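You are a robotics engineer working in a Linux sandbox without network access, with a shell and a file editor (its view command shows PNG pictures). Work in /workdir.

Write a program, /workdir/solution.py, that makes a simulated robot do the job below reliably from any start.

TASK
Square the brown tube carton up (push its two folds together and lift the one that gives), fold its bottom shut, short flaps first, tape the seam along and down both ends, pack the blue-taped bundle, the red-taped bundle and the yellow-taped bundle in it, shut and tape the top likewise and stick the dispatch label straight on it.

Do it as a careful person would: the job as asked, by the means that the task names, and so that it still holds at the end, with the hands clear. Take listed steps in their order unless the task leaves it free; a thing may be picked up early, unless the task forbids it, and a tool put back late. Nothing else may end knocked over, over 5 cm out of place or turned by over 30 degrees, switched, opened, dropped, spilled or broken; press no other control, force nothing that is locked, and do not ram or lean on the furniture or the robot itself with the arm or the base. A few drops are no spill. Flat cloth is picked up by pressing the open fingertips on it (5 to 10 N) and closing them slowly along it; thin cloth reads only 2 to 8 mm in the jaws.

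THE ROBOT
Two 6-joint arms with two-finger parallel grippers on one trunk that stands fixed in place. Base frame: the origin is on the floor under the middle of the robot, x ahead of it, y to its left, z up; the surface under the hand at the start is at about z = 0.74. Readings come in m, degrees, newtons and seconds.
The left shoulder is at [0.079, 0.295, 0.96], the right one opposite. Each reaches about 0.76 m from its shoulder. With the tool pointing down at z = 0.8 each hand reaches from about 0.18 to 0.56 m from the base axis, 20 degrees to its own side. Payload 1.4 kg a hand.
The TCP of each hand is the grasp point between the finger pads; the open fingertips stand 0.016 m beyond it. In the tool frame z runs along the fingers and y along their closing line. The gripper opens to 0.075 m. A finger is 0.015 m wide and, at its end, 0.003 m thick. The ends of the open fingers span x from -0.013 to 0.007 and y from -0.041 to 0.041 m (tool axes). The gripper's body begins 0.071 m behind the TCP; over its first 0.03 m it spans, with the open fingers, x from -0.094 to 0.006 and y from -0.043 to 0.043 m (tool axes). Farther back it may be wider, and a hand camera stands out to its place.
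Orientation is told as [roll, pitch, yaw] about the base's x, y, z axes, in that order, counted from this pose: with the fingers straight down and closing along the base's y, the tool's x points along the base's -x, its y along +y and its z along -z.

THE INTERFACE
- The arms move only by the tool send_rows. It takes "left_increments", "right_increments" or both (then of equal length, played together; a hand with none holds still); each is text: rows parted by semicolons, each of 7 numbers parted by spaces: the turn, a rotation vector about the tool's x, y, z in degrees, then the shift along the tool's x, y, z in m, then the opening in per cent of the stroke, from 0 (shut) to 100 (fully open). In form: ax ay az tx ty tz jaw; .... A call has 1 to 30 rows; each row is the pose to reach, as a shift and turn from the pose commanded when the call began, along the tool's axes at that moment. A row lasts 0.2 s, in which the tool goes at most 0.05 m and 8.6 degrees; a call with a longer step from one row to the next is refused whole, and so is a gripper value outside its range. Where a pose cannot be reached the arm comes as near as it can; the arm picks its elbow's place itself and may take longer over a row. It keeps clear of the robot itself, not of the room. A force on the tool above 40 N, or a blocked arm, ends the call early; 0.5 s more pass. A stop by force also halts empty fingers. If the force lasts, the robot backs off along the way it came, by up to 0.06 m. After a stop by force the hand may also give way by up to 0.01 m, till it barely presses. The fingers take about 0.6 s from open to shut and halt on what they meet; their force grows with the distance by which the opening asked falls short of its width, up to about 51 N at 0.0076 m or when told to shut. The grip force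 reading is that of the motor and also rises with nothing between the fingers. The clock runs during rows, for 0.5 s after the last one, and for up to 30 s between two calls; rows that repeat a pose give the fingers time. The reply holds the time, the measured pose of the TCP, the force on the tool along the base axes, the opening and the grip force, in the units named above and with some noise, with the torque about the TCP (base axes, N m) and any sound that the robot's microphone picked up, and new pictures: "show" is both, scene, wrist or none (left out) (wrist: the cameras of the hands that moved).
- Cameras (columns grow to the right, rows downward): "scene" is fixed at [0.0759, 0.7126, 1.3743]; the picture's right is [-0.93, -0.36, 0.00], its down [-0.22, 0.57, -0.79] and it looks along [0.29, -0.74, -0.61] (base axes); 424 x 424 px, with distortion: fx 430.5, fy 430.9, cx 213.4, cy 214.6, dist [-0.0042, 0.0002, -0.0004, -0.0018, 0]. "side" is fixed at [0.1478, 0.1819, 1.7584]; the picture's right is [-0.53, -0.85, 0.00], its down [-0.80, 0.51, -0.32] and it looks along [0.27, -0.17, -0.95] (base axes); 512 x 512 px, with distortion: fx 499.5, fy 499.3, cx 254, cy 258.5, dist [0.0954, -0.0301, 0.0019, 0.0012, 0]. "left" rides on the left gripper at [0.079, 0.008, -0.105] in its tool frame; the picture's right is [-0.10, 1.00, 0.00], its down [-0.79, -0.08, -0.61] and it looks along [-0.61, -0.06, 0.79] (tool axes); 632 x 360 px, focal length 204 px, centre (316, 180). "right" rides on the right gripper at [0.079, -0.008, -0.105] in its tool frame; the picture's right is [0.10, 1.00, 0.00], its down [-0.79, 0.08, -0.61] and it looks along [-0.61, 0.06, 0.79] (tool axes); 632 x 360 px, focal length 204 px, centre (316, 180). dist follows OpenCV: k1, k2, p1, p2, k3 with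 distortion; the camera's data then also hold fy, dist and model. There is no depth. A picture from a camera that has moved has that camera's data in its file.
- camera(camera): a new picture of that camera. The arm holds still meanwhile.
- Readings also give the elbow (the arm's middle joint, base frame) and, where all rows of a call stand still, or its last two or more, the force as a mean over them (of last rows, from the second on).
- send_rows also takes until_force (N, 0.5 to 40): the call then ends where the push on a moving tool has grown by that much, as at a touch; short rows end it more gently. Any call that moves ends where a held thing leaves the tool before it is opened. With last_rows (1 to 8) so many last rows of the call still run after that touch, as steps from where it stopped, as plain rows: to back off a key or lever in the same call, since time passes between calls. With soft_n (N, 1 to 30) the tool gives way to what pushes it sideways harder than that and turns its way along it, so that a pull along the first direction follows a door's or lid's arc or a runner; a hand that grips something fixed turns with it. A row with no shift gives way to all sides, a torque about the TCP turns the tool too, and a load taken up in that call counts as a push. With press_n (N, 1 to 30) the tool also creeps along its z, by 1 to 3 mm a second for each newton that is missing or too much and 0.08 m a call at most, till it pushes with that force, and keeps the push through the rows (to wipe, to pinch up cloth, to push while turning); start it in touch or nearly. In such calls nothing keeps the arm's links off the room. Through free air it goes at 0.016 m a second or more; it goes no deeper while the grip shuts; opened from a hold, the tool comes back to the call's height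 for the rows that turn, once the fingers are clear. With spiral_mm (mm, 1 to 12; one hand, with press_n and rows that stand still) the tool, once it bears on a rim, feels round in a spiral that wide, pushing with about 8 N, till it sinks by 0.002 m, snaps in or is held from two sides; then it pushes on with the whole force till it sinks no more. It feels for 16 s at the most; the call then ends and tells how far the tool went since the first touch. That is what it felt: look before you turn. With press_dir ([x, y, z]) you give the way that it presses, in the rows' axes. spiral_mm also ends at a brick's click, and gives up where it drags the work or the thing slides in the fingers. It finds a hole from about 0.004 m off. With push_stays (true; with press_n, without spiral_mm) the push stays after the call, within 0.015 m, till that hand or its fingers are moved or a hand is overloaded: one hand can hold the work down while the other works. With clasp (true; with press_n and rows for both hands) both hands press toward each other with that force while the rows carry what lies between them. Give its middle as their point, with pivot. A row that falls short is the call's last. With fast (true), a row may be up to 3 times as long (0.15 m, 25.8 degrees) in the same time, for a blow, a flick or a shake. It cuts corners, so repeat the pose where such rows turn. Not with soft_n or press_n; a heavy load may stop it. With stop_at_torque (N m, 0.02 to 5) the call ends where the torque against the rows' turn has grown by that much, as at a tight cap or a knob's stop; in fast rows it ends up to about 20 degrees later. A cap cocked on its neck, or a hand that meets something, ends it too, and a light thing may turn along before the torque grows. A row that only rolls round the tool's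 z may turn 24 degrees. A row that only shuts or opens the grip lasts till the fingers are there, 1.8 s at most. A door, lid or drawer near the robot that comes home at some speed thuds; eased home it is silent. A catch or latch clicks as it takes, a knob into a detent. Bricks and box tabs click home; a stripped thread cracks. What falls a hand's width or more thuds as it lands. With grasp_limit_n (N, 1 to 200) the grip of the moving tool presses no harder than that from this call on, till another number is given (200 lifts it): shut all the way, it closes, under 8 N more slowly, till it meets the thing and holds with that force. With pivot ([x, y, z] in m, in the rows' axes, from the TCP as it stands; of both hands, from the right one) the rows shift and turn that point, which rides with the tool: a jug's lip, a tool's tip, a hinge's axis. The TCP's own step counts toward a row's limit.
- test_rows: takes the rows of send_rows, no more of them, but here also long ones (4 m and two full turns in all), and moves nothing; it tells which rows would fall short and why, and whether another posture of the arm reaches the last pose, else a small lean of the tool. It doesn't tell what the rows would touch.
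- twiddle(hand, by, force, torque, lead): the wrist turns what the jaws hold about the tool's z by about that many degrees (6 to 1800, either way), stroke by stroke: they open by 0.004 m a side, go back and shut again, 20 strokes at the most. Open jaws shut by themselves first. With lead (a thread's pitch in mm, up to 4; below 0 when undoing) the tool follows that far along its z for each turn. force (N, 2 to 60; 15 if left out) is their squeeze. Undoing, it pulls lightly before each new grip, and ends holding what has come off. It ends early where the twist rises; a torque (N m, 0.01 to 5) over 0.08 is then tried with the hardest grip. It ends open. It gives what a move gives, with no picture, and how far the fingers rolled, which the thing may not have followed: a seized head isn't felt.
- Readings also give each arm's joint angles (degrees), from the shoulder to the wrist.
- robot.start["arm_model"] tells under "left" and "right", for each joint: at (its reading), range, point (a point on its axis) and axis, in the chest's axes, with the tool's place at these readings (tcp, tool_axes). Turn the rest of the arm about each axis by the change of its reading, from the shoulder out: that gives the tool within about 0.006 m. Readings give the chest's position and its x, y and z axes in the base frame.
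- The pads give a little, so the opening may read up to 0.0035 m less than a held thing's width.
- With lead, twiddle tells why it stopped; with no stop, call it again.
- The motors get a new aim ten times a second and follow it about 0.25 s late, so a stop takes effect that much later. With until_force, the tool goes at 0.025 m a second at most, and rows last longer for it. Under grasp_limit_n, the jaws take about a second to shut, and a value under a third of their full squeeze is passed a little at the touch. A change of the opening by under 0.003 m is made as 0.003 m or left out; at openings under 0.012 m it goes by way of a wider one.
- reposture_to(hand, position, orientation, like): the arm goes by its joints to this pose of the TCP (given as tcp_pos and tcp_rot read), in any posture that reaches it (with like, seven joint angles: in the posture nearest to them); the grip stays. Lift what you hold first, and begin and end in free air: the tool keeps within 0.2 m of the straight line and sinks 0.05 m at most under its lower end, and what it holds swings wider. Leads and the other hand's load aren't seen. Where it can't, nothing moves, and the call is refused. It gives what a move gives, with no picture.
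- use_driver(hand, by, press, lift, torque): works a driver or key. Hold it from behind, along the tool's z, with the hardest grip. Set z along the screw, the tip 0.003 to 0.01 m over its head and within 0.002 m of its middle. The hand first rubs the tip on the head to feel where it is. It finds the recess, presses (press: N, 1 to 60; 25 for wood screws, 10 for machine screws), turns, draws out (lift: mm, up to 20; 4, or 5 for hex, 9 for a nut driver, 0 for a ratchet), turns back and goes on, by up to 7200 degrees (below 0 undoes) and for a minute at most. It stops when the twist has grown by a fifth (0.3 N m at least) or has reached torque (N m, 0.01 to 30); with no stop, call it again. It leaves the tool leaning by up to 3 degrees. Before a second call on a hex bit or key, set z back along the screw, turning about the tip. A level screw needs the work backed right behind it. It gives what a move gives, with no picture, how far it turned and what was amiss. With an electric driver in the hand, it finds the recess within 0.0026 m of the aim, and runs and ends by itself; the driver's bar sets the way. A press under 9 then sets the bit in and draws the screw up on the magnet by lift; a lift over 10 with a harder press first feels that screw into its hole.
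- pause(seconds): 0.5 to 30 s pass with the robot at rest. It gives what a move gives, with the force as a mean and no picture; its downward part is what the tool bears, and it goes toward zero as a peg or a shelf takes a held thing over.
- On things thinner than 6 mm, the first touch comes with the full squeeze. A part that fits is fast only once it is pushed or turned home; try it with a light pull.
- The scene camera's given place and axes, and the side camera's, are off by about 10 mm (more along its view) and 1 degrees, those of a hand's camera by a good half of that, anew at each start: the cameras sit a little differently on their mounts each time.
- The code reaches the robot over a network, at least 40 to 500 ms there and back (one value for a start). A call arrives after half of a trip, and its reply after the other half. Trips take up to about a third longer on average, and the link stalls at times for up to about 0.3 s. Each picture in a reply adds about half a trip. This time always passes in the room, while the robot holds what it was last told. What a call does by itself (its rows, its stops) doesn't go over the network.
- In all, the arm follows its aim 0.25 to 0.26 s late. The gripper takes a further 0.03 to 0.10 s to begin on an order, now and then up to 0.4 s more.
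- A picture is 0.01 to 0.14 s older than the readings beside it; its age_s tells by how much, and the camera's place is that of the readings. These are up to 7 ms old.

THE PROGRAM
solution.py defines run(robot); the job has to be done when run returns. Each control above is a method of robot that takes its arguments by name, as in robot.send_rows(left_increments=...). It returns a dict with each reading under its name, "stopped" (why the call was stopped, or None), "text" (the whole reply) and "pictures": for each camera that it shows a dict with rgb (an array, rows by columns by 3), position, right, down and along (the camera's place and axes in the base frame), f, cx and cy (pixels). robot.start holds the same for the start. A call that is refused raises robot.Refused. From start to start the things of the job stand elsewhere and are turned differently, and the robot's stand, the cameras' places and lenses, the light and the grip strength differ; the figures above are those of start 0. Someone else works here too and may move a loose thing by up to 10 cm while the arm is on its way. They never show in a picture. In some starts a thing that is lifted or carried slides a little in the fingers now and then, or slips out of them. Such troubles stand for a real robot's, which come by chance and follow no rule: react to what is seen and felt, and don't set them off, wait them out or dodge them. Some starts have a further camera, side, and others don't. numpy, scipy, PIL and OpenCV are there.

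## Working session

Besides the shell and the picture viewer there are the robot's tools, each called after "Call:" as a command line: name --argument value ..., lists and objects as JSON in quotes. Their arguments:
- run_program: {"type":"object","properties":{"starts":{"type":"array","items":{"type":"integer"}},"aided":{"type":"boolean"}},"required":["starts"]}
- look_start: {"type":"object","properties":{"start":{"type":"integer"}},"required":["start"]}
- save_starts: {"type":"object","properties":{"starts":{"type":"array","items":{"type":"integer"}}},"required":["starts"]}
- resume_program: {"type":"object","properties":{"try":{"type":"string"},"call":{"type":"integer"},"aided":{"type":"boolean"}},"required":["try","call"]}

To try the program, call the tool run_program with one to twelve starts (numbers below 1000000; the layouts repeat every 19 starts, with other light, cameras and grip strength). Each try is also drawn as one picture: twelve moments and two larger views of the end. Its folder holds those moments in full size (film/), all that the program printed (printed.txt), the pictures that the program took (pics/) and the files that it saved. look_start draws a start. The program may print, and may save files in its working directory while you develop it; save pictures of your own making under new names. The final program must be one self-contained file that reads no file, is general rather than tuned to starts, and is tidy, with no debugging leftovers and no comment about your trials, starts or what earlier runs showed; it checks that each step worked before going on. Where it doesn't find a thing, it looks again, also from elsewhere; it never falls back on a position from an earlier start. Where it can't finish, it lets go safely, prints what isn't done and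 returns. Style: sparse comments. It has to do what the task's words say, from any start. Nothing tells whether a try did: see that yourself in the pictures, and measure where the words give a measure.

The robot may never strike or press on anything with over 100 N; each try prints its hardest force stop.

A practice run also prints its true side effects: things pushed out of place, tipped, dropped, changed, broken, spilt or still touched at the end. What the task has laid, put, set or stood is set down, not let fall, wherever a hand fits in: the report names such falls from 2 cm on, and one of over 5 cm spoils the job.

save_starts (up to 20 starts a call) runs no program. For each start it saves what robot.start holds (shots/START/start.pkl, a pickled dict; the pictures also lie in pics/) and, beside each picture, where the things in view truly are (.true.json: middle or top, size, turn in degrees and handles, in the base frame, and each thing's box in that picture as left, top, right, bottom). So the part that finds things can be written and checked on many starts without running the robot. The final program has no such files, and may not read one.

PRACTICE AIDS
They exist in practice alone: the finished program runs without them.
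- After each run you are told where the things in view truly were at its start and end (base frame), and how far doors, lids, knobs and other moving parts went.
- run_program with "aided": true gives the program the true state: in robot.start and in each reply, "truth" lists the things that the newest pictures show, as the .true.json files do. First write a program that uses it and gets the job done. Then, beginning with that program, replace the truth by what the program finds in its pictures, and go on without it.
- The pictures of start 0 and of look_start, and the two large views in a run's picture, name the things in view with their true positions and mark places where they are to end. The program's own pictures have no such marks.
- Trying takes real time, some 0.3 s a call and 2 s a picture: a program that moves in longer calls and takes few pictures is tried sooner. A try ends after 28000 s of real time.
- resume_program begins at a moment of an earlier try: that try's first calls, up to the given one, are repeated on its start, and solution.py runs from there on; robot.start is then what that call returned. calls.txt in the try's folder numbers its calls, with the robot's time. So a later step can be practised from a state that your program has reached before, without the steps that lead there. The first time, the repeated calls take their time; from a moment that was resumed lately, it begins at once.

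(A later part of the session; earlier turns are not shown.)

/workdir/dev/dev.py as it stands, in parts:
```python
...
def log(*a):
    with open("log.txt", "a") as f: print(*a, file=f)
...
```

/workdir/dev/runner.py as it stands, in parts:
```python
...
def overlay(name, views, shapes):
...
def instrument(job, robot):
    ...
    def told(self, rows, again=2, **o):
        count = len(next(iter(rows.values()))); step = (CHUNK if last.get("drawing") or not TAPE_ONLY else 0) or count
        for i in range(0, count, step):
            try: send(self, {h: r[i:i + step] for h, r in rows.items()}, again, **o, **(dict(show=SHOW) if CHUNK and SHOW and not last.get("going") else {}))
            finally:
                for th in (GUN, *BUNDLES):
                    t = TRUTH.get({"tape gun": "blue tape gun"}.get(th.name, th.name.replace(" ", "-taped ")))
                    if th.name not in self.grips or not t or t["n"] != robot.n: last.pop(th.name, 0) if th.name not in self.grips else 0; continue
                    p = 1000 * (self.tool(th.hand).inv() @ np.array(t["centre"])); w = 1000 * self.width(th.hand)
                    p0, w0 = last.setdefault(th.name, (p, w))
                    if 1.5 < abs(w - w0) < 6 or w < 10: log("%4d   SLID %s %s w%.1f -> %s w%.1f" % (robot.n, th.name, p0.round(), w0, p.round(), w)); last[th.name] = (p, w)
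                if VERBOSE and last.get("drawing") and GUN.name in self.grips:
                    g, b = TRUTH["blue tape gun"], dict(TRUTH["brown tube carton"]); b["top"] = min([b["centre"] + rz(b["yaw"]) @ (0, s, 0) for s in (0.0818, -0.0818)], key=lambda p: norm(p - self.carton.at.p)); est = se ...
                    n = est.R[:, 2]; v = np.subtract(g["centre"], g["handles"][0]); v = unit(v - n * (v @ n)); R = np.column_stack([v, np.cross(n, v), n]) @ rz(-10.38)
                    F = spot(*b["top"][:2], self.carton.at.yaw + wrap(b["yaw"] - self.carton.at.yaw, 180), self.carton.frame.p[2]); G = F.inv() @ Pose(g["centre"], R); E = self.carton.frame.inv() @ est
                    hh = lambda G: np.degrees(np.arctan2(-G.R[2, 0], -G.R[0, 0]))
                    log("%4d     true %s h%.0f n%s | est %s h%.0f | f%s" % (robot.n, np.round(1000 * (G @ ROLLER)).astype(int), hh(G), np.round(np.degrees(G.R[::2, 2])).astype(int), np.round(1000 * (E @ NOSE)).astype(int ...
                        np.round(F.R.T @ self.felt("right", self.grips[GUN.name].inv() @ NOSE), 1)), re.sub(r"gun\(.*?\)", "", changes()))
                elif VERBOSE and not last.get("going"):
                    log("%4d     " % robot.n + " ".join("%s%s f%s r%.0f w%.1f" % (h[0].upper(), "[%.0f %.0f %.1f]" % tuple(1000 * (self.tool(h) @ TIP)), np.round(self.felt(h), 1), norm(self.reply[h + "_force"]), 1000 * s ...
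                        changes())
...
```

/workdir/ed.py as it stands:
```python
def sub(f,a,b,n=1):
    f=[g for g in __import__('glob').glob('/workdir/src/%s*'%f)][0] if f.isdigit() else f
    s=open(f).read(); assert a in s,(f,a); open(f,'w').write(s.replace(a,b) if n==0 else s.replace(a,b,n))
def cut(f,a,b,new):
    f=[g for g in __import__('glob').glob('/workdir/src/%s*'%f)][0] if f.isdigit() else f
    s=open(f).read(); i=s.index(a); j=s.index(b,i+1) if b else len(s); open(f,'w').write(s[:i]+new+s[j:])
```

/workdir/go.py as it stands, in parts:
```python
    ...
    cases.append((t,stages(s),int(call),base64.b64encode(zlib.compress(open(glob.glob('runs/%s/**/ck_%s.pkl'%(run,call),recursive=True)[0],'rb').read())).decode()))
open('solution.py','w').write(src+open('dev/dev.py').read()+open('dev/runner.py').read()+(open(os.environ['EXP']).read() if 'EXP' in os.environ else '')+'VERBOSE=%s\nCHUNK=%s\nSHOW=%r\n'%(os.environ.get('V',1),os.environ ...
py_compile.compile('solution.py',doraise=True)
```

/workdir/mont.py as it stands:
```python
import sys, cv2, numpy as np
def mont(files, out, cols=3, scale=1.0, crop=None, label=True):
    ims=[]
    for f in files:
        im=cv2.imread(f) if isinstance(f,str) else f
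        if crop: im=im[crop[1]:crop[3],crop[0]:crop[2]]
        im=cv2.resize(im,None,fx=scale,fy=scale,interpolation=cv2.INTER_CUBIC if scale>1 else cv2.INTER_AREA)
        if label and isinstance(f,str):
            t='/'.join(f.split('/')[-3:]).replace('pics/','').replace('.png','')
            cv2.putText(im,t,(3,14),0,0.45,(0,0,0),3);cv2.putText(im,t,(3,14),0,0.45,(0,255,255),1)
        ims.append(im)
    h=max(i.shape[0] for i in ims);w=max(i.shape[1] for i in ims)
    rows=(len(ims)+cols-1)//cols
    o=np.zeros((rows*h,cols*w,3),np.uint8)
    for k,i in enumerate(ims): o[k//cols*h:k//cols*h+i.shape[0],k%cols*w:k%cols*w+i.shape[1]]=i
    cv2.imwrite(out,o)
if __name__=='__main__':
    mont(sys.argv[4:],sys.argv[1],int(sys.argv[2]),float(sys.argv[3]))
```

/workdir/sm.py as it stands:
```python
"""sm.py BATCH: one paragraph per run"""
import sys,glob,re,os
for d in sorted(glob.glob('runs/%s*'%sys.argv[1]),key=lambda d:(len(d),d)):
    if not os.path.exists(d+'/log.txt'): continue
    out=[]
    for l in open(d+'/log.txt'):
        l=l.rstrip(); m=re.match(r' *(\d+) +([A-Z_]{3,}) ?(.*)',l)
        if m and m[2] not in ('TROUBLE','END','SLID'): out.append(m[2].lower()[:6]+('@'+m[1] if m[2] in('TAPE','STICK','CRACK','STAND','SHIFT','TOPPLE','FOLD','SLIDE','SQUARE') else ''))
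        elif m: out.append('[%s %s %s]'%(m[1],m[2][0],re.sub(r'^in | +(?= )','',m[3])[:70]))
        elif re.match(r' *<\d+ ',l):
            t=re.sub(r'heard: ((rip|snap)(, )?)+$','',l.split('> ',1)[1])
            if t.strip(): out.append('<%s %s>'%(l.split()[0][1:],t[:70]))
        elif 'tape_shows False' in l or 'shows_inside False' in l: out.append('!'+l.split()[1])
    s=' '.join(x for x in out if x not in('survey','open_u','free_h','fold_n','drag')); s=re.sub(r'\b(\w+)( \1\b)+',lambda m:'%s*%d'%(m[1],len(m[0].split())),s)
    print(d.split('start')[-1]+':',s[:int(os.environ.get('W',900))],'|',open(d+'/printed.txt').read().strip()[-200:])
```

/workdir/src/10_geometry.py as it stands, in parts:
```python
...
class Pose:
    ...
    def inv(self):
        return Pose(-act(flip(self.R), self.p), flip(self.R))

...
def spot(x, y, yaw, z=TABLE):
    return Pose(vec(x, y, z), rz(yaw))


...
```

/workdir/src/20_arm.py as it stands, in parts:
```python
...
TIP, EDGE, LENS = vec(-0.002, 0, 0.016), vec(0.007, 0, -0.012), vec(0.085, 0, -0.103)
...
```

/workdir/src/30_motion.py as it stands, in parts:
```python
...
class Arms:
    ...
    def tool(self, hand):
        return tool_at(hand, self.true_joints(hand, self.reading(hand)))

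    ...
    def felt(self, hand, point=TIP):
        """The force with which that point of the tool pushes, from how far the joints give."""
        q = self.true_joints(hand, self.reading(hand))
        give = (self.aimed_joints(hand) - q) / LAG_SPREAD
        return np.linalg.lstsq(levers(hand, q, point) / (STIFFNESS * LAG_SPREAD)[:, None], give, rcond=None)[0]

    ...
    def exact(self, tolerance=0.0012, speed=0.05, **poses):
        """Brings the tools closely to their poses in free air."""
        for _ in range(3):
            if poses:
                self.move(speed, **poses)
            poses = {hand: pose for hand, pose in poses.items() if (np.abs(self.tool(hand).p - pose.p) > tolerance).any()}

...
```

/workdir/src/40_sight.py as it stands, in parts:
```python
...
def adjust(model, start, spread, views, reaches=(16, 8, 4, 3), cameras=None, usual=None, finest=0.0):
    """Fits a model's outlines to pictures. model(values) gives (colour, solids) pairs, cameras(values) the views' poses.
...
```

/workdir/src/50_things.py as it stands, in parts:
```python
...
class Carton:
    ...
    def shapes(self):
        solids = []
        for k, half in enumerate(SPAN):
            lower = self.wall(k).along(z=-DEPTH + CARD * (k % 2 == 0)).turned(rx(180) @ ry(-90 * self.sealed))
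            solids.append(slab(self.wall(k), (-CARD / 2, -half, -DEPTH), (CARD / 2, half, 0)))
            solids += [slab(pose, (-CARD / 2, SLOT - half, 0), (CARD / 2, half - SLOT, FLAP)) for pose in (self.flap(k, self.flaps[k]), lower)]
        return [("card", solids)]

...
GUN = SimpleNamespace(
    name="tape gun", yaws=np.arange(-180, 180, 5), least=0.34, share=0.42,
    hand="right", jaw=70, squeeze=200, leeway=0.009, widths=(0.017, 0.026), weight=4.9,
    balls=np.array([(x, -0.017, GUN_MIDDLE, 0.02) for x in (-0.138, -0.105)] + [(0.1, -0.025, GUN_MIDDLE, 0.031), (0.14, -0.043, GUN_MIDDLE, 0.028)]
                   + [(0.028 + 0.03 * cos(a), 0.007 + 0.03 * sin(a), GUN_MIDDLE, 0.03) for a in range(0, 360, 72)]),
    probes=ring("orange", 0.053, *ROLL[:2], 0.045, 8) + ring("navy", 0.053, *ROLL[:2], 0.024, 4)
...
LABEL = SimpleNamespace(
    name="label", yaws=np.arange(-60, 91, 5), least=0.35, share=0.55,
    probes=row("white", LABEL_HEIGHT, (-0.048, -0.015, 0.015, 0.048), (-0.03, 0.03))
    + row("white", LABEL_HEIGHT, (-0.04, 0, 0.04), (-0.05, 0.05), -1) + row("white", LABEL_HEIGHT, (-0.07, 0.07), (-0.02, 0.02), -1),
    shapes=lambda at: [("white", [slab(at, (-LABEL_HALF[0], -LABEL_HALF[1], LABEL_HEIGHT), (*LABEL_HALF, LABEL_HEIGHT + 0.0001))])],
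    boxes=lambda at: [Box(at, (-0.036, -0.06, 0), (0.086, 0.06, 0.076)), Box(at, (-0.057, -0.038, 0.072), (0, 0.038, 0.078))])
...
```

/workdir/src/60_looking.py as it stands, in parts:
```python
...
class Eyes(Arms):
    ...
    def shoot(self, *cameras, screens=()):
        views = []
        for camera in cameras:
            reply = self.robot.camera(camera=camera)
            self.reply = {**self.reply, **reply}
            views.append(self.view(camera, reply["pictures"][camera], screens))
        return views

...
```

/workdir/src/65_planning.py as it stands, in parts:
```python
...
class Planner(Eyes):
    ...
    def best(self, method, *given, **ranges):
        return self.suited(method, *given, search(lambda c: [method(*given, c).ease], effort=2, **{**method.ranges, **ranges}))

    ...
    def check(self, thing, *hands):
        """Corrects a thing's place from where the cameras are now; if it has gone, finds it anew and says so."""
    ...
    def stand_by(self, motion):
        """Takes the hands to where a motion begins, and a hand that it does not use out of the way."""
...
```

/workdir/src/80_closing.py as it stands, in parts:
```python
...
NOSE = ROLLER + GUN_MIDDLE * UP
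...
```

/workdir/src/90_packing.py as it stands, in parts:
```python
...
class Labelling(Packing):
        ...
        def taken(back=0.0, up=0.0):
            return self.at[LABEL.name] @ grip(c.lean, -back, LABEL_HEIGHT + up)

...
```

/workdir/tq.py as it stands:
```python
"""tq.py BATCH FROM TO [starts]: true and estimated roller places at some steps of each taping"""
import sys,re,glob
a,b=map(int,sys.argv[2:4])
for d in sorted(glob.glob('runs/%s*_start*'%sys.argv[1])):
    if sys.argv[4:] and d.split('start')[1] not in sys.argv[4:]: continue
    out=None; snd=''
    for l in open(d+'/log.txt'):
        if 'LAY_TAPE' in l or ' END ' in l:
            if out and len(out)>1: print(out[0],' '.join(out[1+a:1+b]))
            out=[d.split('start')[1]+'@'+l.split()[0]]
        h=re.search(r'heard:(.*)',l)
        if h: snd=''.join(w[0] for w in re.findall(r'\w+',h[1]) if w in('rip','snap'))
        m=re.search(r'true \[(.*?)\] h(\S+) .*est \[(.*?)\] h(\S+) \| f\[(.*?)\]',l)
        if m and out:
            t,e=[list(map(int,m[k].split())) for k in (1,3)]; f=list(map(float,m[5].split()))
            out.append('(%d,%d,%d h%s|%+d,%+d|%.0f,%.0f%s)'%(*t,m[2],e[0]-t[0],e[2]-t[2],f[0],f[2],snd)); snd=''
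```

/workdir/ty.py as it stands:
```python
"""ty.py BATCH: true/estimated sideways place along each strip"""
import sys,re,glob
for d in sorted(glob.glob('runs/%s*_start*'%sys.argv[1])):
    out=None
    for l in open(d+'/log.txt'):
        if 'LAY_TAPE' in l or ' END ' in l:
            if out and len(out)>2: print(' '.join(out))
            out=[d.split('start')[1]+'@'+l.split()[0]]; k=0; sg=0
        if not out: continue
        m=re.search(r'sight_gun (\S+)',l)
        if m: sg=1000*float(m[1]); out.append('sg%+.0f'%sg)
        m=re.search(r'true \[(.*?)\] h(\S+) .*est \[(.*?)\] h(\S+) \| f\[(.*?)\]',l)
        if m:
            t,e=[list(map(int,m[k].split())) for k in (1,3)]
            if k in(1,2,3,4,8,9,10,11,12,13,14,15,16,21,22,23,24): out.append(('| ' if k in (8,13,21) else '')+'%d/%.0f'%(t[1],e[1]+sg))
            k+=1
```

Call:
resume_program --try "136_start23" --call 715 --aided true

```text
start 23: the program ran to its end; ended at 1929 s after 92 calls; force stops 0; side effects: none; picture: runs/137_start23/film.png
truly, at the start (base frame, m): brown tube carton middle [0.343, -0.011, 0.742], turned -71.0 degrees; blue-taped bundle middle [0.445, 0.186, 0.758], turned -94.0 degrees; brown tube carton inside top [0.301, -0.025, 0.823], turned -71.0 degrees; red-taped bundle middle [0.477, 0.265, 0.758], turned -89.0 degrees; yellow-taped bundle middle [0.498, 0.382, 0.758], turned 109.0 degrees; dispatch label middle [0.705, -0.185, 0.815], turned -101.0 degrees; brown tube carton front bottom flap middle [0.256, -0.04, 0.742], turned to 0.0 degrees (shut 90.0, open 0.0); brown tube carton left bottom flap middle [0.247, -0.001, 0.748], turned to 0.0 degrees (shut 90.0, open 0.0); brown tube carton left wall middle [0.33, 0.027, 0.748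], turned to 2.0 degrees (shut 90.0, open 0.0); brown tube carton left top flap middle [0.413, 0.055, 0.748], turned to 0.0 degrees (shut 90.0, open 0.0); brown tube carton back bottom flap middle [0.308, -0.192, 0.751], turned to 0.0 degrees (shut 90.0, open 0.0); brown tube carton back wall middle [0.394, -0.162, 0.751], turned to 178.0 degrees (shut 90.0, open 0.0); brown tube carton front top flap middle [0.429, 0.019, 0.742], turned to 0.0 degrees (shut 90.0, open 0.0); brown tube carton back top flap middle [0.481, -0.133, 0.751], turned to 0.0 degrees (shut 90.0, open 0.0); leaflet middle [0.731, 0.113, 0.873], turned -92.0 degrees; blue tape gun middle [0.443, -0.398, 0.769], turned 5.0 degrees
truly, at the end (base frame, m): brown tube carton middle [0.36, 0.017, 0.792], turned 132.0 degrees; dispatch label middle [0.401, 0.042, 0.845], turned -137.0 degrees; blue tape gun middle [0.437, -0.4, 0.769], turned 6.0 degrees; brown tube carton right wall middle [0.34, 0.162, 0.792], turned to 89.8 degrees (shut 90.0, open 0.0); brown tube carton right top flap middle [0.367, 0.132, 0.839], turned to 89.8 degrees (shut 90.0, open 0.0); brown tube carton back top flap middle [0.452, 0.099, 0.843], turned to 90.1 degrees (shut 90.0, open 0.0); brown tube carton right bottom flap middle [0.367, 0.132, 0.745], turned to 89.7 degrees (shut 90.0, open 0.0); ball bearing middle [0.095, 0.58, 0.744], turned 180.0 degrees; brown tube carton back wall middle [0.482, 0.126, 0.792], turned to 90.2 degrees (shut 90.0, open 0.0); brown tube carton front top flap middle [0.391, 0.044, 0.843], turned to 90.1 degrees (shut 90.0, open 0.0); brown tube carton front bottom flap middle [0.391, 0.044, 0.742], turned to 90.0 degrees (shut 90.0, open 0.0)
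truly, parts that move: brown tube carton front bottom flap turns from 90 (shut) to 0 (open) degrees: 0 at the start, -1.5 to 90.3 on the way, 90 at the end; brown tube carton left bottom flap turns from 90 (shut) to 0 (open) degrees: 0 at the start, -1.4 to 103.7 on the way, 89.7 at the end; brown tube carton left wall turns from 90 (shut) to 0 (open) degrees: 2 at the start, 2 to 121.5 on the way, 89.8 at the end; brown tube carton left top flap turns from 90 (shut) to 0 (open) degrees: 0 at the start, -1.6 to 104.7 on the way, 89.8 at the end; brown tube carton back bottom flap turns from 90 (shut) to 0 (open) degrees: 0 at the start, -7.6 to 90.3 on the way, 90 at the end; brown tube carton back wall turns from 90 (shut) to 0 (open) degrees: 178 at the start, 58.5 to 178 on the way, 90.2 at the end; brown tube carton front top flap turns from 90 (shut) to 0 (open) degrees: 0 at the start, -3.1 to 90.3 on the way, 90.1 at the end; brown tube carton back top flap turns from 90 (shut) to 0 (open) degrees: 0 at the start, -13.9 to 90.3 on the way, 90.1 at the end
```

Call:
resume_program --try "136_start24" --call 266 --aided true

```text
start 24: the program ran to its end; ended at 873 s after 95 calls; force stops 0; side effects: none; picture: runs/138_start24/film.png
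truly, at the start (base frame, m): brown tube carton middle [0.46, -0.09, 0.742], turned -90.0 degrees; blue-taped bundle middle [0.435, 0.068, 0.758], turned 86.0 degrees; brown tube carton inside top [0.415, -0.09, 0.823], turned -90.0 degrees; red-taped bundle middle [0.426, 0.141, 0.758], turned -94.0 degrees; yellow-taped bundle middle [0.574, 0.281, 0.758], turned -51.0 degrees; dispatch label middle [0.685, -0.3, 0.815], turned -90.0 degrees; brown tube carton back bottom flap middle [0.369, -0.25, 0.751], turned to 0.0 degrees (shut 90.0, open 0.0); ball bearing middle [0.145, 0.48, 0.744], turned 180.0 degrees; brown tube carton front bottom flap middle [0.369, -0.09, 0.742], turned to 0.0 degrees (shut 90.0, open 0.0); brown tube carton left bottom flap middle [0.373, -0.05, 0.748], turned to 0.0 degrees (shut 90.0, open 0.0); ball bearing middle [0.145, 0.55, 0.744], turned 180.0 degrees; brown tube carton back wall middle [0.46, -0.25, 0.751], turned to 178.0 degrees (shut 90.0, open 0.0); slotted rotor middle [0.072, 0.614, 0.785], turned 0.0 degrees; brown tube carton left wall middle [0.46, -0.05, 0.748], turned to 2.0 degrees (shut 90.0, open 0.0); nylon parts holder middle [0.072, 0.542, 0.756], turned 180.0 degrees; brown tube carton right wall middle [0.46, -0.29, 0.745], turned to 2.0 degrees (shut 90.0, open 0.0)
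truly, at the end (base frame, m): brown tube carton middle [0.408, -0.124, 0.871], turned -23.0 degrees; blue-taped bundle middle [0.282, 0.54, 0.758], turned -131.0 degrees; brown tube carton inside top [0.439, -0.049, 0.916], turned -23.0 degrees; red-taped bundle middle [0.367, 0.575, 0.758], turned 48.0 degrees; yellow-taped bundle middle [0.398, 0.663, 0.758], turned 48.0 degrees; dispatch label middle [0.685, -0.3, 0.815], turned -90.0 degrees; blue tape gun middle [0.459, -0.476, 0.769], turned 41.0 degrees; ball bearing middle [0.145, 0.48, 0.744], turned 180.0 degrees; ball bearing middle [0.145, 0.55, 0.744], turned 180.0 degrees; nylon parts holder middle [0.072, 0.542, 0.756], turned 180.0 degrees; slotted rotor middle [0.072, 0.614, 0.785], turned 0.0 degrees; label feeder middle [0.711, -0.3, 0.777], turned -90.0 degrees; brown tube carton front top flap middle [0.408, -0.124, 0.78], turned to 0.4 degrees (shut 90.0, open 0.0); brown tube carton left wall middle [0.327, -0.002, 0.871], turned to 89.8 degrees (shut 90.0, open 0.0); brown tube carton left bottom flap middle [0.364, -0.018, 0.918], turned to 90.0 degrees (shut 90.0, open 0.0); brown tube carton back wall middle [0.471, 0.026, 0.871], turned to 90.2 degrees (shut 90.0, open 0.0)
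truly, parts that move: brown tube carton back bottom flap turns from 90 (shut) to 0 (open) degrees: 0 at the start, -8.5 to 90.3 on the way, 90.3 at the end; brown tube carton front bottom flap turns from 90 (shut) to 0 (open) degrees: 0 at the start, -1.5 to 90.3 on the way, 90.2 at the end; brown tube carton left bottom flap turns from 90 (shut) to 0 (open) degrees: 0 at the start, -2.3 to 133.3 on the way, 90 at the end; brown tube carton back wall turns from 90 (shut) to 0 (open) degrees: 178 at the start, 60.9 to 178 on the way, 90.2 at the end; brown tube carton left wall turns from 90 (shut) to 0 (open) degrees: 2 at the start, 2 to 119.1 on the way, 89.8 at the end; brown tube carton right wall turns from 90 (shut) to 0 (open) degrees: 2 at the start, 2 to 119.1 on the way, 89.8 at the end; brown tube carton right top flap turns from 90 (shut) to 0 (open) degrees: -0 at the start, -0 to -0 on the way, -0 at the end; brown tube carton back top flap turns from 90 (shut) to 0 (open) degrees: 0 at the start, -0.1 to 1.2 on the way, 0.6 at the end
```

```bash
cd /workdir; python3 sm.py 137 | cut -c1-400; ./rg 137_start23 729 760 130 plan | head -24; python3 th.py 138 | sed 's/r r/rr/g; s/r r/rr/g'; python3 ty.py 138; python3 tq.py 138 1 5; grep END runs/13[78]*/log.txt
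```

```text
23: stick@715 slide@715 take_l*2 lay_la wipe finish turn_g [807 E t=1928 cpu=11 MB=137] | 
 729 inspect True C(0.410 0.079 131.9) c89 f[90 91 90 92] share [0.88] n 641 true(0.361 0.017 0.792 132.0)
 729 TAKE_LABEL left namespace(ease=np.fl t=1779
 731 L[349 154 897.5] f[-0.2 0.2 1.2] r1 w26.0 
 735 check label True (0.681 -0.172 -10.4) true(0.705 -0.185 0.815 -101.0)
 737 L[640 -161 812.8] f[-0. 0. -0.7] r8 w26.0 
 738 L[639 -163 813.5] f[-1.2 0.8 0.4] r5 w26.0 
 739 L[638 -164 811.9] f[-0.1 0.1 0.1] r2 w0.0 
 740 L[591 -154 933.7] f[-3.1 2.1 1.6] r6 w0.0 
 743 label_shows (array([0.009, 0.003, 0.121]), np.float64(0.76)) true(0.705 -0.185 0.815 -101.0)
 743 TAKE_LABEL left namespace(ease=np.fl t=1802
 744 L[591 -154 933.6] f[-3.1 2.1 1.6] r3 w26.0 
 748 check label True (0.682 -0.169 -10.0) true(0.705 -0.185 0.815 -101.0)
 750 L[644 -159 810.6] f[1.2 -0.8 -0.8] r14 w26.0 
 751 L[644 -162 812.9] f[0.2 -0.1 -0.] r8 w26.0 
 752 L[648 -163 824.0] f[-0.3 -0.2 -1.1] r1 w0.0 lab(708 -188 823 -102)
 753 L[592 -151 932.8] f[-2.5 1.6 1.6] r8 w0.0 lab(643 -174 903 -102)
 756 label_shows None true(0.643 -0.174 0.903 -102.0)
 756 LAY_LABEL left namespace(ease=np.fl t=1819
 758 R[274 -401 985.2] f[-0.1 0.1 0.2] r1 w22.1 lab(402 35 903 -140)
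24@293 BU(0.458 -0.058 157.4) sg-7 H16/15 r y0 >9 r >12 y1 H13/12 r y-5 rrr y2 rr H-1/10 rrr y6 r H15/17 y4 rr y6 r y5 s True
24@293 sg-7 2/0 0/-1 1/1 1/1 | -2/-1 -5/-4 -5/-5 0/-1 2/1 | 3/0 6/0 6/0 6/0 | 9/2 13/7 6/-1 5/-2
24@293 (-138,2,-49 h74|-7,-2|2,-1) (-136,0,-52 h75|+3,-2|5,-3r) (-135,1,-37 h77|+14,-1|5,0r) (-136,1,-21 h77|+15,-1|5,0)
runs/137_start23/log.txt: 807 END t=1928 cpu=11 MB=137
runs/138_start24/log.txt: 361 END t=870 cpu=11 MB=182
```

```bash
cd /workdir && cat > e1.py <<'E'
from ed import *
sub('dev/runner.py','''np.round(F.R.T @ self.felt("right", self.grips[GUN.name].inv() @ NOSE), 1)), re.sub(''','''np.round(F.R.T @ self.felt("right", self.grips[GUN.name].inv() @ NOSE), 1)), "l%s %s r%s" % (np.round(1000 * (F.inv() @ self.tool("left") @ TIP)).astype(int), np.round(F.R.T @ self.felt("left"), 1), np.round(F.R.T @ self.reply["right_force"], 1)), re.sub(''')
E
./py e1.py; cat > /tmp/exp.py <<'E'
def label_probe(job):
    job.label, job.label_grip, job.deeper = "on feeder", {}, 0.0
    m = job.best(job.labelling, job.carton, "left"); hand = "left"
    job.stand_by(m); job.check(LABEL, hand); at = job.at[LABEL.name]
    for back, up in ((0.035, 0.01), (0.02, 0.0), (0.01, 0.0), (0, 0)):
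        job.exact(left=m.taken(back, up)); views = job.shoot(hand)
        seen = adjust(lambda v: LABEL.shapes(at @ spot(*v)), np.zeros(4), (0.008, 0.008, 2, 0.006), views, (8, 4, 3))
        wide = adjust(lambda v: LABEL.shapes(at @ spot(*v)), np.zeros(4), (0.02, 0.02, 4, 0.02), views, (14, 8, 4, 3))
        log("   probe", np.round(seen.values, 4), round(seen.share, 2), np.round(seen.doubt, 4), np.round(wide.values, 4), round(wide.share, 2))
        overlay("p_%d" % (1000 * back), views, LABEL.shapes(at @ spot(*wide.values)))
E
EXP=/tmp/exp.py python3 go.py 'label_probe(job)' 137_start23 729 'job.lay_tape()' 138_start24 293 2>&1 | tail -1; ls runs/137_start23/ck_7[23]*
```

```text
runs/137_start23/ck_729.pkl
```

Call:
resume_program --try "137_start23" --call 729 --aided true

```text
start 23: the program ran to its end; ended at 1808 s after 19 calls; force stops 0; side effects: none; picture: runs/139_start23/film.png
truly, at the start (base frame, m): brown tube carton middle [0.343, -0.011, 0.742], turned -71.0 degrees; blue-taped bundle middle [0.445, 0.186, 0.758], turned -94.0 degrees; brown tube carton inside top [0.301, -0.025, 0.823], turned -71.0 degrees; red-taped bundle middle [0.477, 0.265, 0.758], turned -89.0 degrees; yellow-taped bundle middle [0.498, 0.382, 0.758], turned 109.0 degrees; dispatch label middle [0.705, -0.185, 0.815], turned -101.0 degrees; brown tube carton front bottom flap middle [0.256, -0.04, 0.742], turned to 0.0 degrees (shut 90.0, open 0.0); brown tube carton left bottom flap middle [0.247, -0.001, 0.748], turned to 0.0 degrees (shut 90.0, open 0.0); brown tube carton left wall middle [0.33, 0.027, 0.748], turned to 2.0 degrees (shut 90.0, open 0.0); brown tube carton left top flap middle [0.413, 0.055, 0.748], turned to 0.0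 degrees (shut 90.0, open 0.0); brown tube carton back bottom flap middle [0.308, -0.192, 0.751], turned to 0.0 degrees (shut 90.0, open 0.0); brown tube carton back wall middle [0.394, -0.162, 0.751], turned to 178.0 degrees (shut 90.0, open 0.0); brown tube carton front top flap middle [0.429, 0.019, 0.742], turned to 0.0 degrees (shut 90.0, open 0.0); brown tube carton back top flap middle [0.481, -0.133, 0.751], turned to 0.0 degrees (shut 90.0, open 0.0); leaflet middle [0.731, 0.113, 0.873], turned -92.0 degrees; blue tape gun middle [0.443, -0.398, 0.769], turned 5.0 degrees
truly, at the end (base frame, m): brown tube carton middle [0.361, 0.017, 0.792], turned 132.0 degrees; dispatch label middle [0.705, -0.185, 0.815], turned -101.0 degrees; label feeder middle [0.731, -0.19, 0.777], turned -101.0 degrees; brown tube carton left wall middle [0.503, -0.02, 0.792], turned to 89.8 degrees (shut 90.0, open 0.0); brown tube carton left top flap middle [0.476, 0.011, 0.839], turned to 90.0 degrees (shut 90.0, open 0.0); blue tape gun middle [0.444, -0.382, 0.769], turned 45.0 degrees; leaflet middle [0.737, 0.115, 0.873], turned -94.0 degrees; brown tube carton front top flap middle [0.391, 0.044, 0.843], turned to 90.1 degrees (shut 90.0, open 0.0); brown tube carton back top flap middle [0.452, 0.099, 0.843], turned to 90.3 degrees (shut 90.0, open 0.0); brown tube carton back wall middle [0.483, 0.126, 0.792], turned to 90.2 degrees (shut 90.0, open 0.0); brown tube carton right top flap middle [0.368, 0.132, 0.839], turned to 90.0 degrees (shut 90.0, open 0.0); brown tube carton right wall middle [0.341, 0.162, 0.792], turned to 89.8 degrees (shut 90.0, open 0.0)
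truly, parts that move: brown tube carton front bottom flap turns from 90 (shut) to 0 (open) degrees: 0 at the start, 0 to 0 on the way, 0 at the end; brown tube carton left bottom flap turns from 90 (shut) to 0 (open) degrees: 0 at the start, 0 to 0 on the way, 0 at the end; brown tube carton left wall turns from 90 (shut) to 0 (open) degrees: 2 at the start, 2 to 89.8 on the way, 89.8 at the end; brown tube carton left top flap turns from 90 (shut) to 0 (open) degrees: 0 at the start, 0 to 90 on the way, 90 at the end; brown tube carton back bottom flap turns from 90 (shut) to 0 (open) degrees: 0 at the start, 0 to 0 on the way, 0 at the end; brown tube carton back wall turns from 90 (shut) to 0 (open) degrees: 178 at the start, 90.2 to 178 on the way, 90.2 at the end; brown tube carton front top flap turns from 90 (shut) to 0 (open) degrees: 0 at the start, 0 to 90.1 on the way, 90.1 at the end; brown tube carton back top flap turns from 90 (shut) to 0 (open) degrees: 0 at the start, 0 to 90.3 on the way, 90.3 at the end
```

Call:
resume_program --try "138_start24" --call 293 --aided true

```text
start 24: the program ran to its end; ended at 876 s after 69 calls; force stops 0; side effects: none; picture: runs/140_start24/film.png
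truly, at the start (base frame, m): brown tube carton middle [0.46, -0.09, 0.742], turned -90.0 degrees; blue-taped bundle middle [0.435, 0.068, 0.758], turned 86.0 degrees; brown tube carton inside top [0.415, -0.09, 0.823], turned -90.0 degrees; red-taped bundle middle [0.426, 0.141, 0.758], turned -94.0 degrees; yellow-taped bundle middle [0.574, 0.281, 0.758], turned -51.0 degrees; dispatch label middle [0.685, -0.3, 0.815], turned -90.0 degrees; brown tube carton back bottom flap middle [0.369, -0.25, 0.751], turned to 0.0 degrees (shut 90.0, open 0.0); ball bearing middle [0.145, 0.48, 0.744], turned 180.0 degrees; brown tube carton front bottom flap middle [0.369, -0.09, 0.742], turned to 0.0 degrees (shut 90.0, open 0.0); brown tube carton left bottom flap middle [0.373, -0.05, 0.748], turned to 0.0 degrees (shut 90.0, open 0.0); ball bearing middle [0.145, 0.55, 0.744], turned 180.0 degrees; brown tube carton back wall middle [0.46, -0.25, 0.751], turned to 178.0 degrees (shut 90.0, open 0.0); slotted rotor middle [0.072, 0.614, 0.785], turned 0.0 degrees; brown tube carton left wall middle [0.46, -0.05, 0.748], turned to 2.0 degrees (shut 90.0, open 0.0); nylon parts holder middle [0.072, 0.542, 0.756], turned 180.0 degrees; brown tube carton right wall middle [0.46, -0.29, 0.745], turned to 2.0 degrees (shut 90.0, open 0.0)
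truly, at the end (base frame, m): brown tube carton middle [0.405, -0.123, 0.871], turned -23.0 degrees; blue-taped bundle middle [0.282, 0.54, 0.758], turned -131.0 degrees; brown tube carton inside top [0.437, -0.048, 0.916], turned -23.0 degrees; red-taped bundle middle [0.367, 0.575, 0.758], turned 48.0 degrees; yellow-taped bundle middle [0.398, 0.663, 0.758], turned 48.0 degrees; dispatch label middle [0.685, -0.3, 0.815], turned -90.0 degrees; blue tape gun middle [0.457, -0.478, 0.769], turned 41.0 degrees; ball bearing middle [0.145, 0.48, 0.744], turned 180.0 degrees; ball bearing middle [0.145, 0.55, 0.744], turned 180.0 degrees; nylon parts holder middle [0.072, 0.542, 0.756], turned 180.0 degrees; slotted rotor middle [0.072, 0.614, 0.785], turned 0.0 degrees; label feeder middle [0.711, -0.3, 0.777], turned -90.0 degrees; brown tube carton front top flap middle [0.405, -0.123, 0.78], turned to 0.4 degrees (shut 90.0, open 0.0); brown tube carton left wall middle [0.325, 0.0, 0.871], turned to 89.7 degrees (shut 90.0, open 0.0); brown tube carton left bottom flap middle [0.362, -0.016, 0.918], turned to 90.0 degrees (shut 90.0, open 0.0); brown tube carton back wall middle [0.47, 0.027, 0.871], turned to 90.3 degrees (shut 90.0, open 0.0)
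truly, parts that move: brown tube carton back bottom flap turns from 90 (shut) to 0 (open) degrees: 0 at the start, 0 to 90.3 on the way, 90.3 at the end; brown tube carton front bottom flap turns from 90 (shut) to 0 (open) degrees: 0 at the start, 0 to 90.3 on the way, 90.1 at the end; brown tube carton left bottom flap turns from 90 (shut) to 0 (open) degrees: 0 at the start, 0 to 90 on the way, 90 at the end; brown tube carton back wall turns from 90 (shut) to 0 (open) degrees: 178 at the start, 90.2 to 178 on the way, 90.3 at the end; brown tube carton left wall turns from 90 (shut) to 0 (open) degrees: 2 at the start, 2 to 89.8 on the way, 89.7 at the end; brown tube carton right wall turns from 90 (shut) to 0 (open) degrees: 2 at the start, 2 to 89.8 on the way, 89.7 at the end; brown tube carton right bottom flap turns from 90 (shut) to 0 (open) degrees: 87 at the start, 87 to 90 on the way, 90 at the end; brown tube carton back top flap turns from 90 (shut) to 0 (open) degrees: 1.2 at the start, 0.6 to 1.2 on the way, 0.8 at the end
```

```bash
cd /workdir && grep probe runs/139_start23/log.txt | cut -c1-200; ./rg 140_start24 303 348 200 heard | sed 's/ h[0-9]* n\[[-0-9 ]*\]//' | sed -n '1,14p;28,42p'; cd runs/139_start23; python3 ../../mont.py ../../v/m.png 2 1.1 p_35.jpg p_20.jpg p_10.jpg p_0.jpg
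```

```text
 729 == label_probe(job)
   probe [ 0.002  0.002  0.116 -0.   ] 0.9 [0.005 0.002 1.519 0.002] [ 0.005  0.002  0.184 -0.001] 0.91
   probe [ 0.002  0.003  0.14  -0.001] 0.86 [0.006 0.002 1.576 0.002] [ 0.007  0.005  0.232 -0.002] 0.85
   probe [ 0.002  0.003  0.145 -0.001] 0.86 [0.006 0.002 1.508 0.002] [ 0.008  0.004  0.358 -0.003] 0.9
   probe [ 0.004 -0.     0.172 -0.002] 0.89 [0.005 0.002 1.377 0.002] [ 0.009  0.002  0.24  -0.003] 0.91
 303 sight_gun -0.005763571785756344 
 304 L[403 -31 985.6] f[0.2 -0.2 -0.1] r1 w74.9 bt1 lt0
 305 L[392 -26 951.0] f[1. -0.4 -5.1] r6 w74.9 bb60 fb64
 306 L[393 -22 938.9] f[0.4 -0.2 -7.7] r7 w56.2 bb75 fb79 lb89 rb89
 307 L[393 -20 926.8] f[-0.2 -0.1 -8.9] r9 w43.2 bb88 fb90
 308 L[395 -27 925.9] f[0.6 -0.5 -10.7] r10 w34.1 
 309 L[399 -30 925.1] f[-0. 0.2 -10.8] r11 w26.2 bb90
 310 L[402 -28 923.7] f[1.8 -1. -16.] r16 w26.2 
 311 true [-141 -1 -52] | est [-152 3 -53] h74 | f[0. -0. -0.8] l[59 -4 2] [-0.9 0.1 -15.2] r[-3.2 -1.3 -3.7] 
 312 true [-138 3 -50] | est [-145 7 -50] h73 | f[1.6 -0.7 -1.1] l[59 -4 2] [-0.7 0. -15.1] r[-7.7 -2.3 -4.1] 
 313 true [-137 4 -50] | est [-139 6 -52] h75 | f[5. -2.4 -2.6] l[59 -4 2] [-0.6 0. -15.] r[-6.4 0.6 -2.9] 
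 314 true [-136 2 -40] | est [-119 9 -41] h78 | f[4.8 -0.4 0.5] l[37 -4 2] [-0.6 0. -15.] r[-4.2 1.5 -7.3] car(404 -123 871 -23)
 315 true [-137 0 -21] | est [-118 7 -22] h78 | f[4.7 -0.7 0.3] l[37 -4 2] [-0.6 0. -15.] r[-4.3 0.2 -5.6] 
 316 true [-136 -2 -9] | est [-139 6 -10] h74 | f[1.4 -0.1 -0.7] l[37 -4 2] [-0.5 0. -14.9] r[-4.1 -1.1 -3.6] 
 332 true [96 4 14] | est [93 5 12] h38 | f[-2.1 -2.2 -9.6] l[0 -87 38] [0.5 -0.3 0.8] r[-1.5 -0.1 5.] 
 333 L[447 -33 927.0] f[0. -1.4 -6.] r9 w0.0 
 334 L[437 -32 923.0] f[-1. 0.1 -16.] r17 w0.0 
 335 true [110 5 15] | est [105 6 14] h35 | f[-0.5 -0.7 -8.] l[5 -15 3] [1. 0.4 -16.] r[-2.3 0.9 2.7] 
 336 true [118 3 15] | est [111 3 16] h35 | f[-1. -0.7 -2.1] l[5 -15 3] [0.9 0.4 -16.1] r[0.8 -1.5 -5.3] 
 337 true [144 5 13] | est [135 6 16] h32 | f[-1. -0.7 -0.4] l[5 -15 3] [0.9 0.4 -16.1] r[-1.8 -1.4 -3.] 
 338 true [155 3 4] | est [146 3 7] h31 | f[-1. -0.3 -0.6] l[5 -15 3] [0.9 0.4 -16.1] r[1.7 0.8 -0.4] 
 339 true [153 5 -12] | est [147 4 -11] h31 | f[-2.4 -1.6 -1.7] l[5 -15 3] [0.9 0.4 -16.1] r[0.1 0.7 -1.6] 
 340 true [139 7 -7] | est [131 7 -5] h30 | f[-2.2 -1.2 -1.4] l[5 -15 3] [0.9 0.4 -16.1] r[1.4 -1.7 -4.5] 
 341 true [134 10 -9] | est [123 11 -6] h28 | f[-6.2 -1.3 -1.8] l[5 -15 3] [0.9 0.5 -16.1] r[4.6 1. -1.7] 
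 342 true [134 7 -19] | est [123 6 -16] h28 | f[-5. -0.5 -0.8] l[5 -15 3] [0.9 0.4 -16.1] r[5. -0. -2.3] 
 343 true [134 4 -52] | est [124 4 -49] h28 | f[-5.5 -0.6 -1.3] l[5 -15 3] [1. 0.3 -16.1] r[5.1 0.4 -1.9] 
 344 true [133 4 -52] | est [123 5 -49] h42 | f[-4. -0.2 -0.7] l[5 -15 3] [1. 0.3 -16.1] r[4.1 -0.4 -8.3] 
 345 true [136 1 -51] | est [123 3 -48] h50 | f[-4.8 -1.3 -2.] l[6 -14 3] [1. 0.3 -16.1] r[4.7 -0.7 -5.] 
 346 true [146 0 -54] | est [137 0 -51] h52 | f[-0.5 -0.6 -1.] l[6 -14 3] [0.9 0.4 -16.1] r[-0.9 0.6 -5.7] 
```

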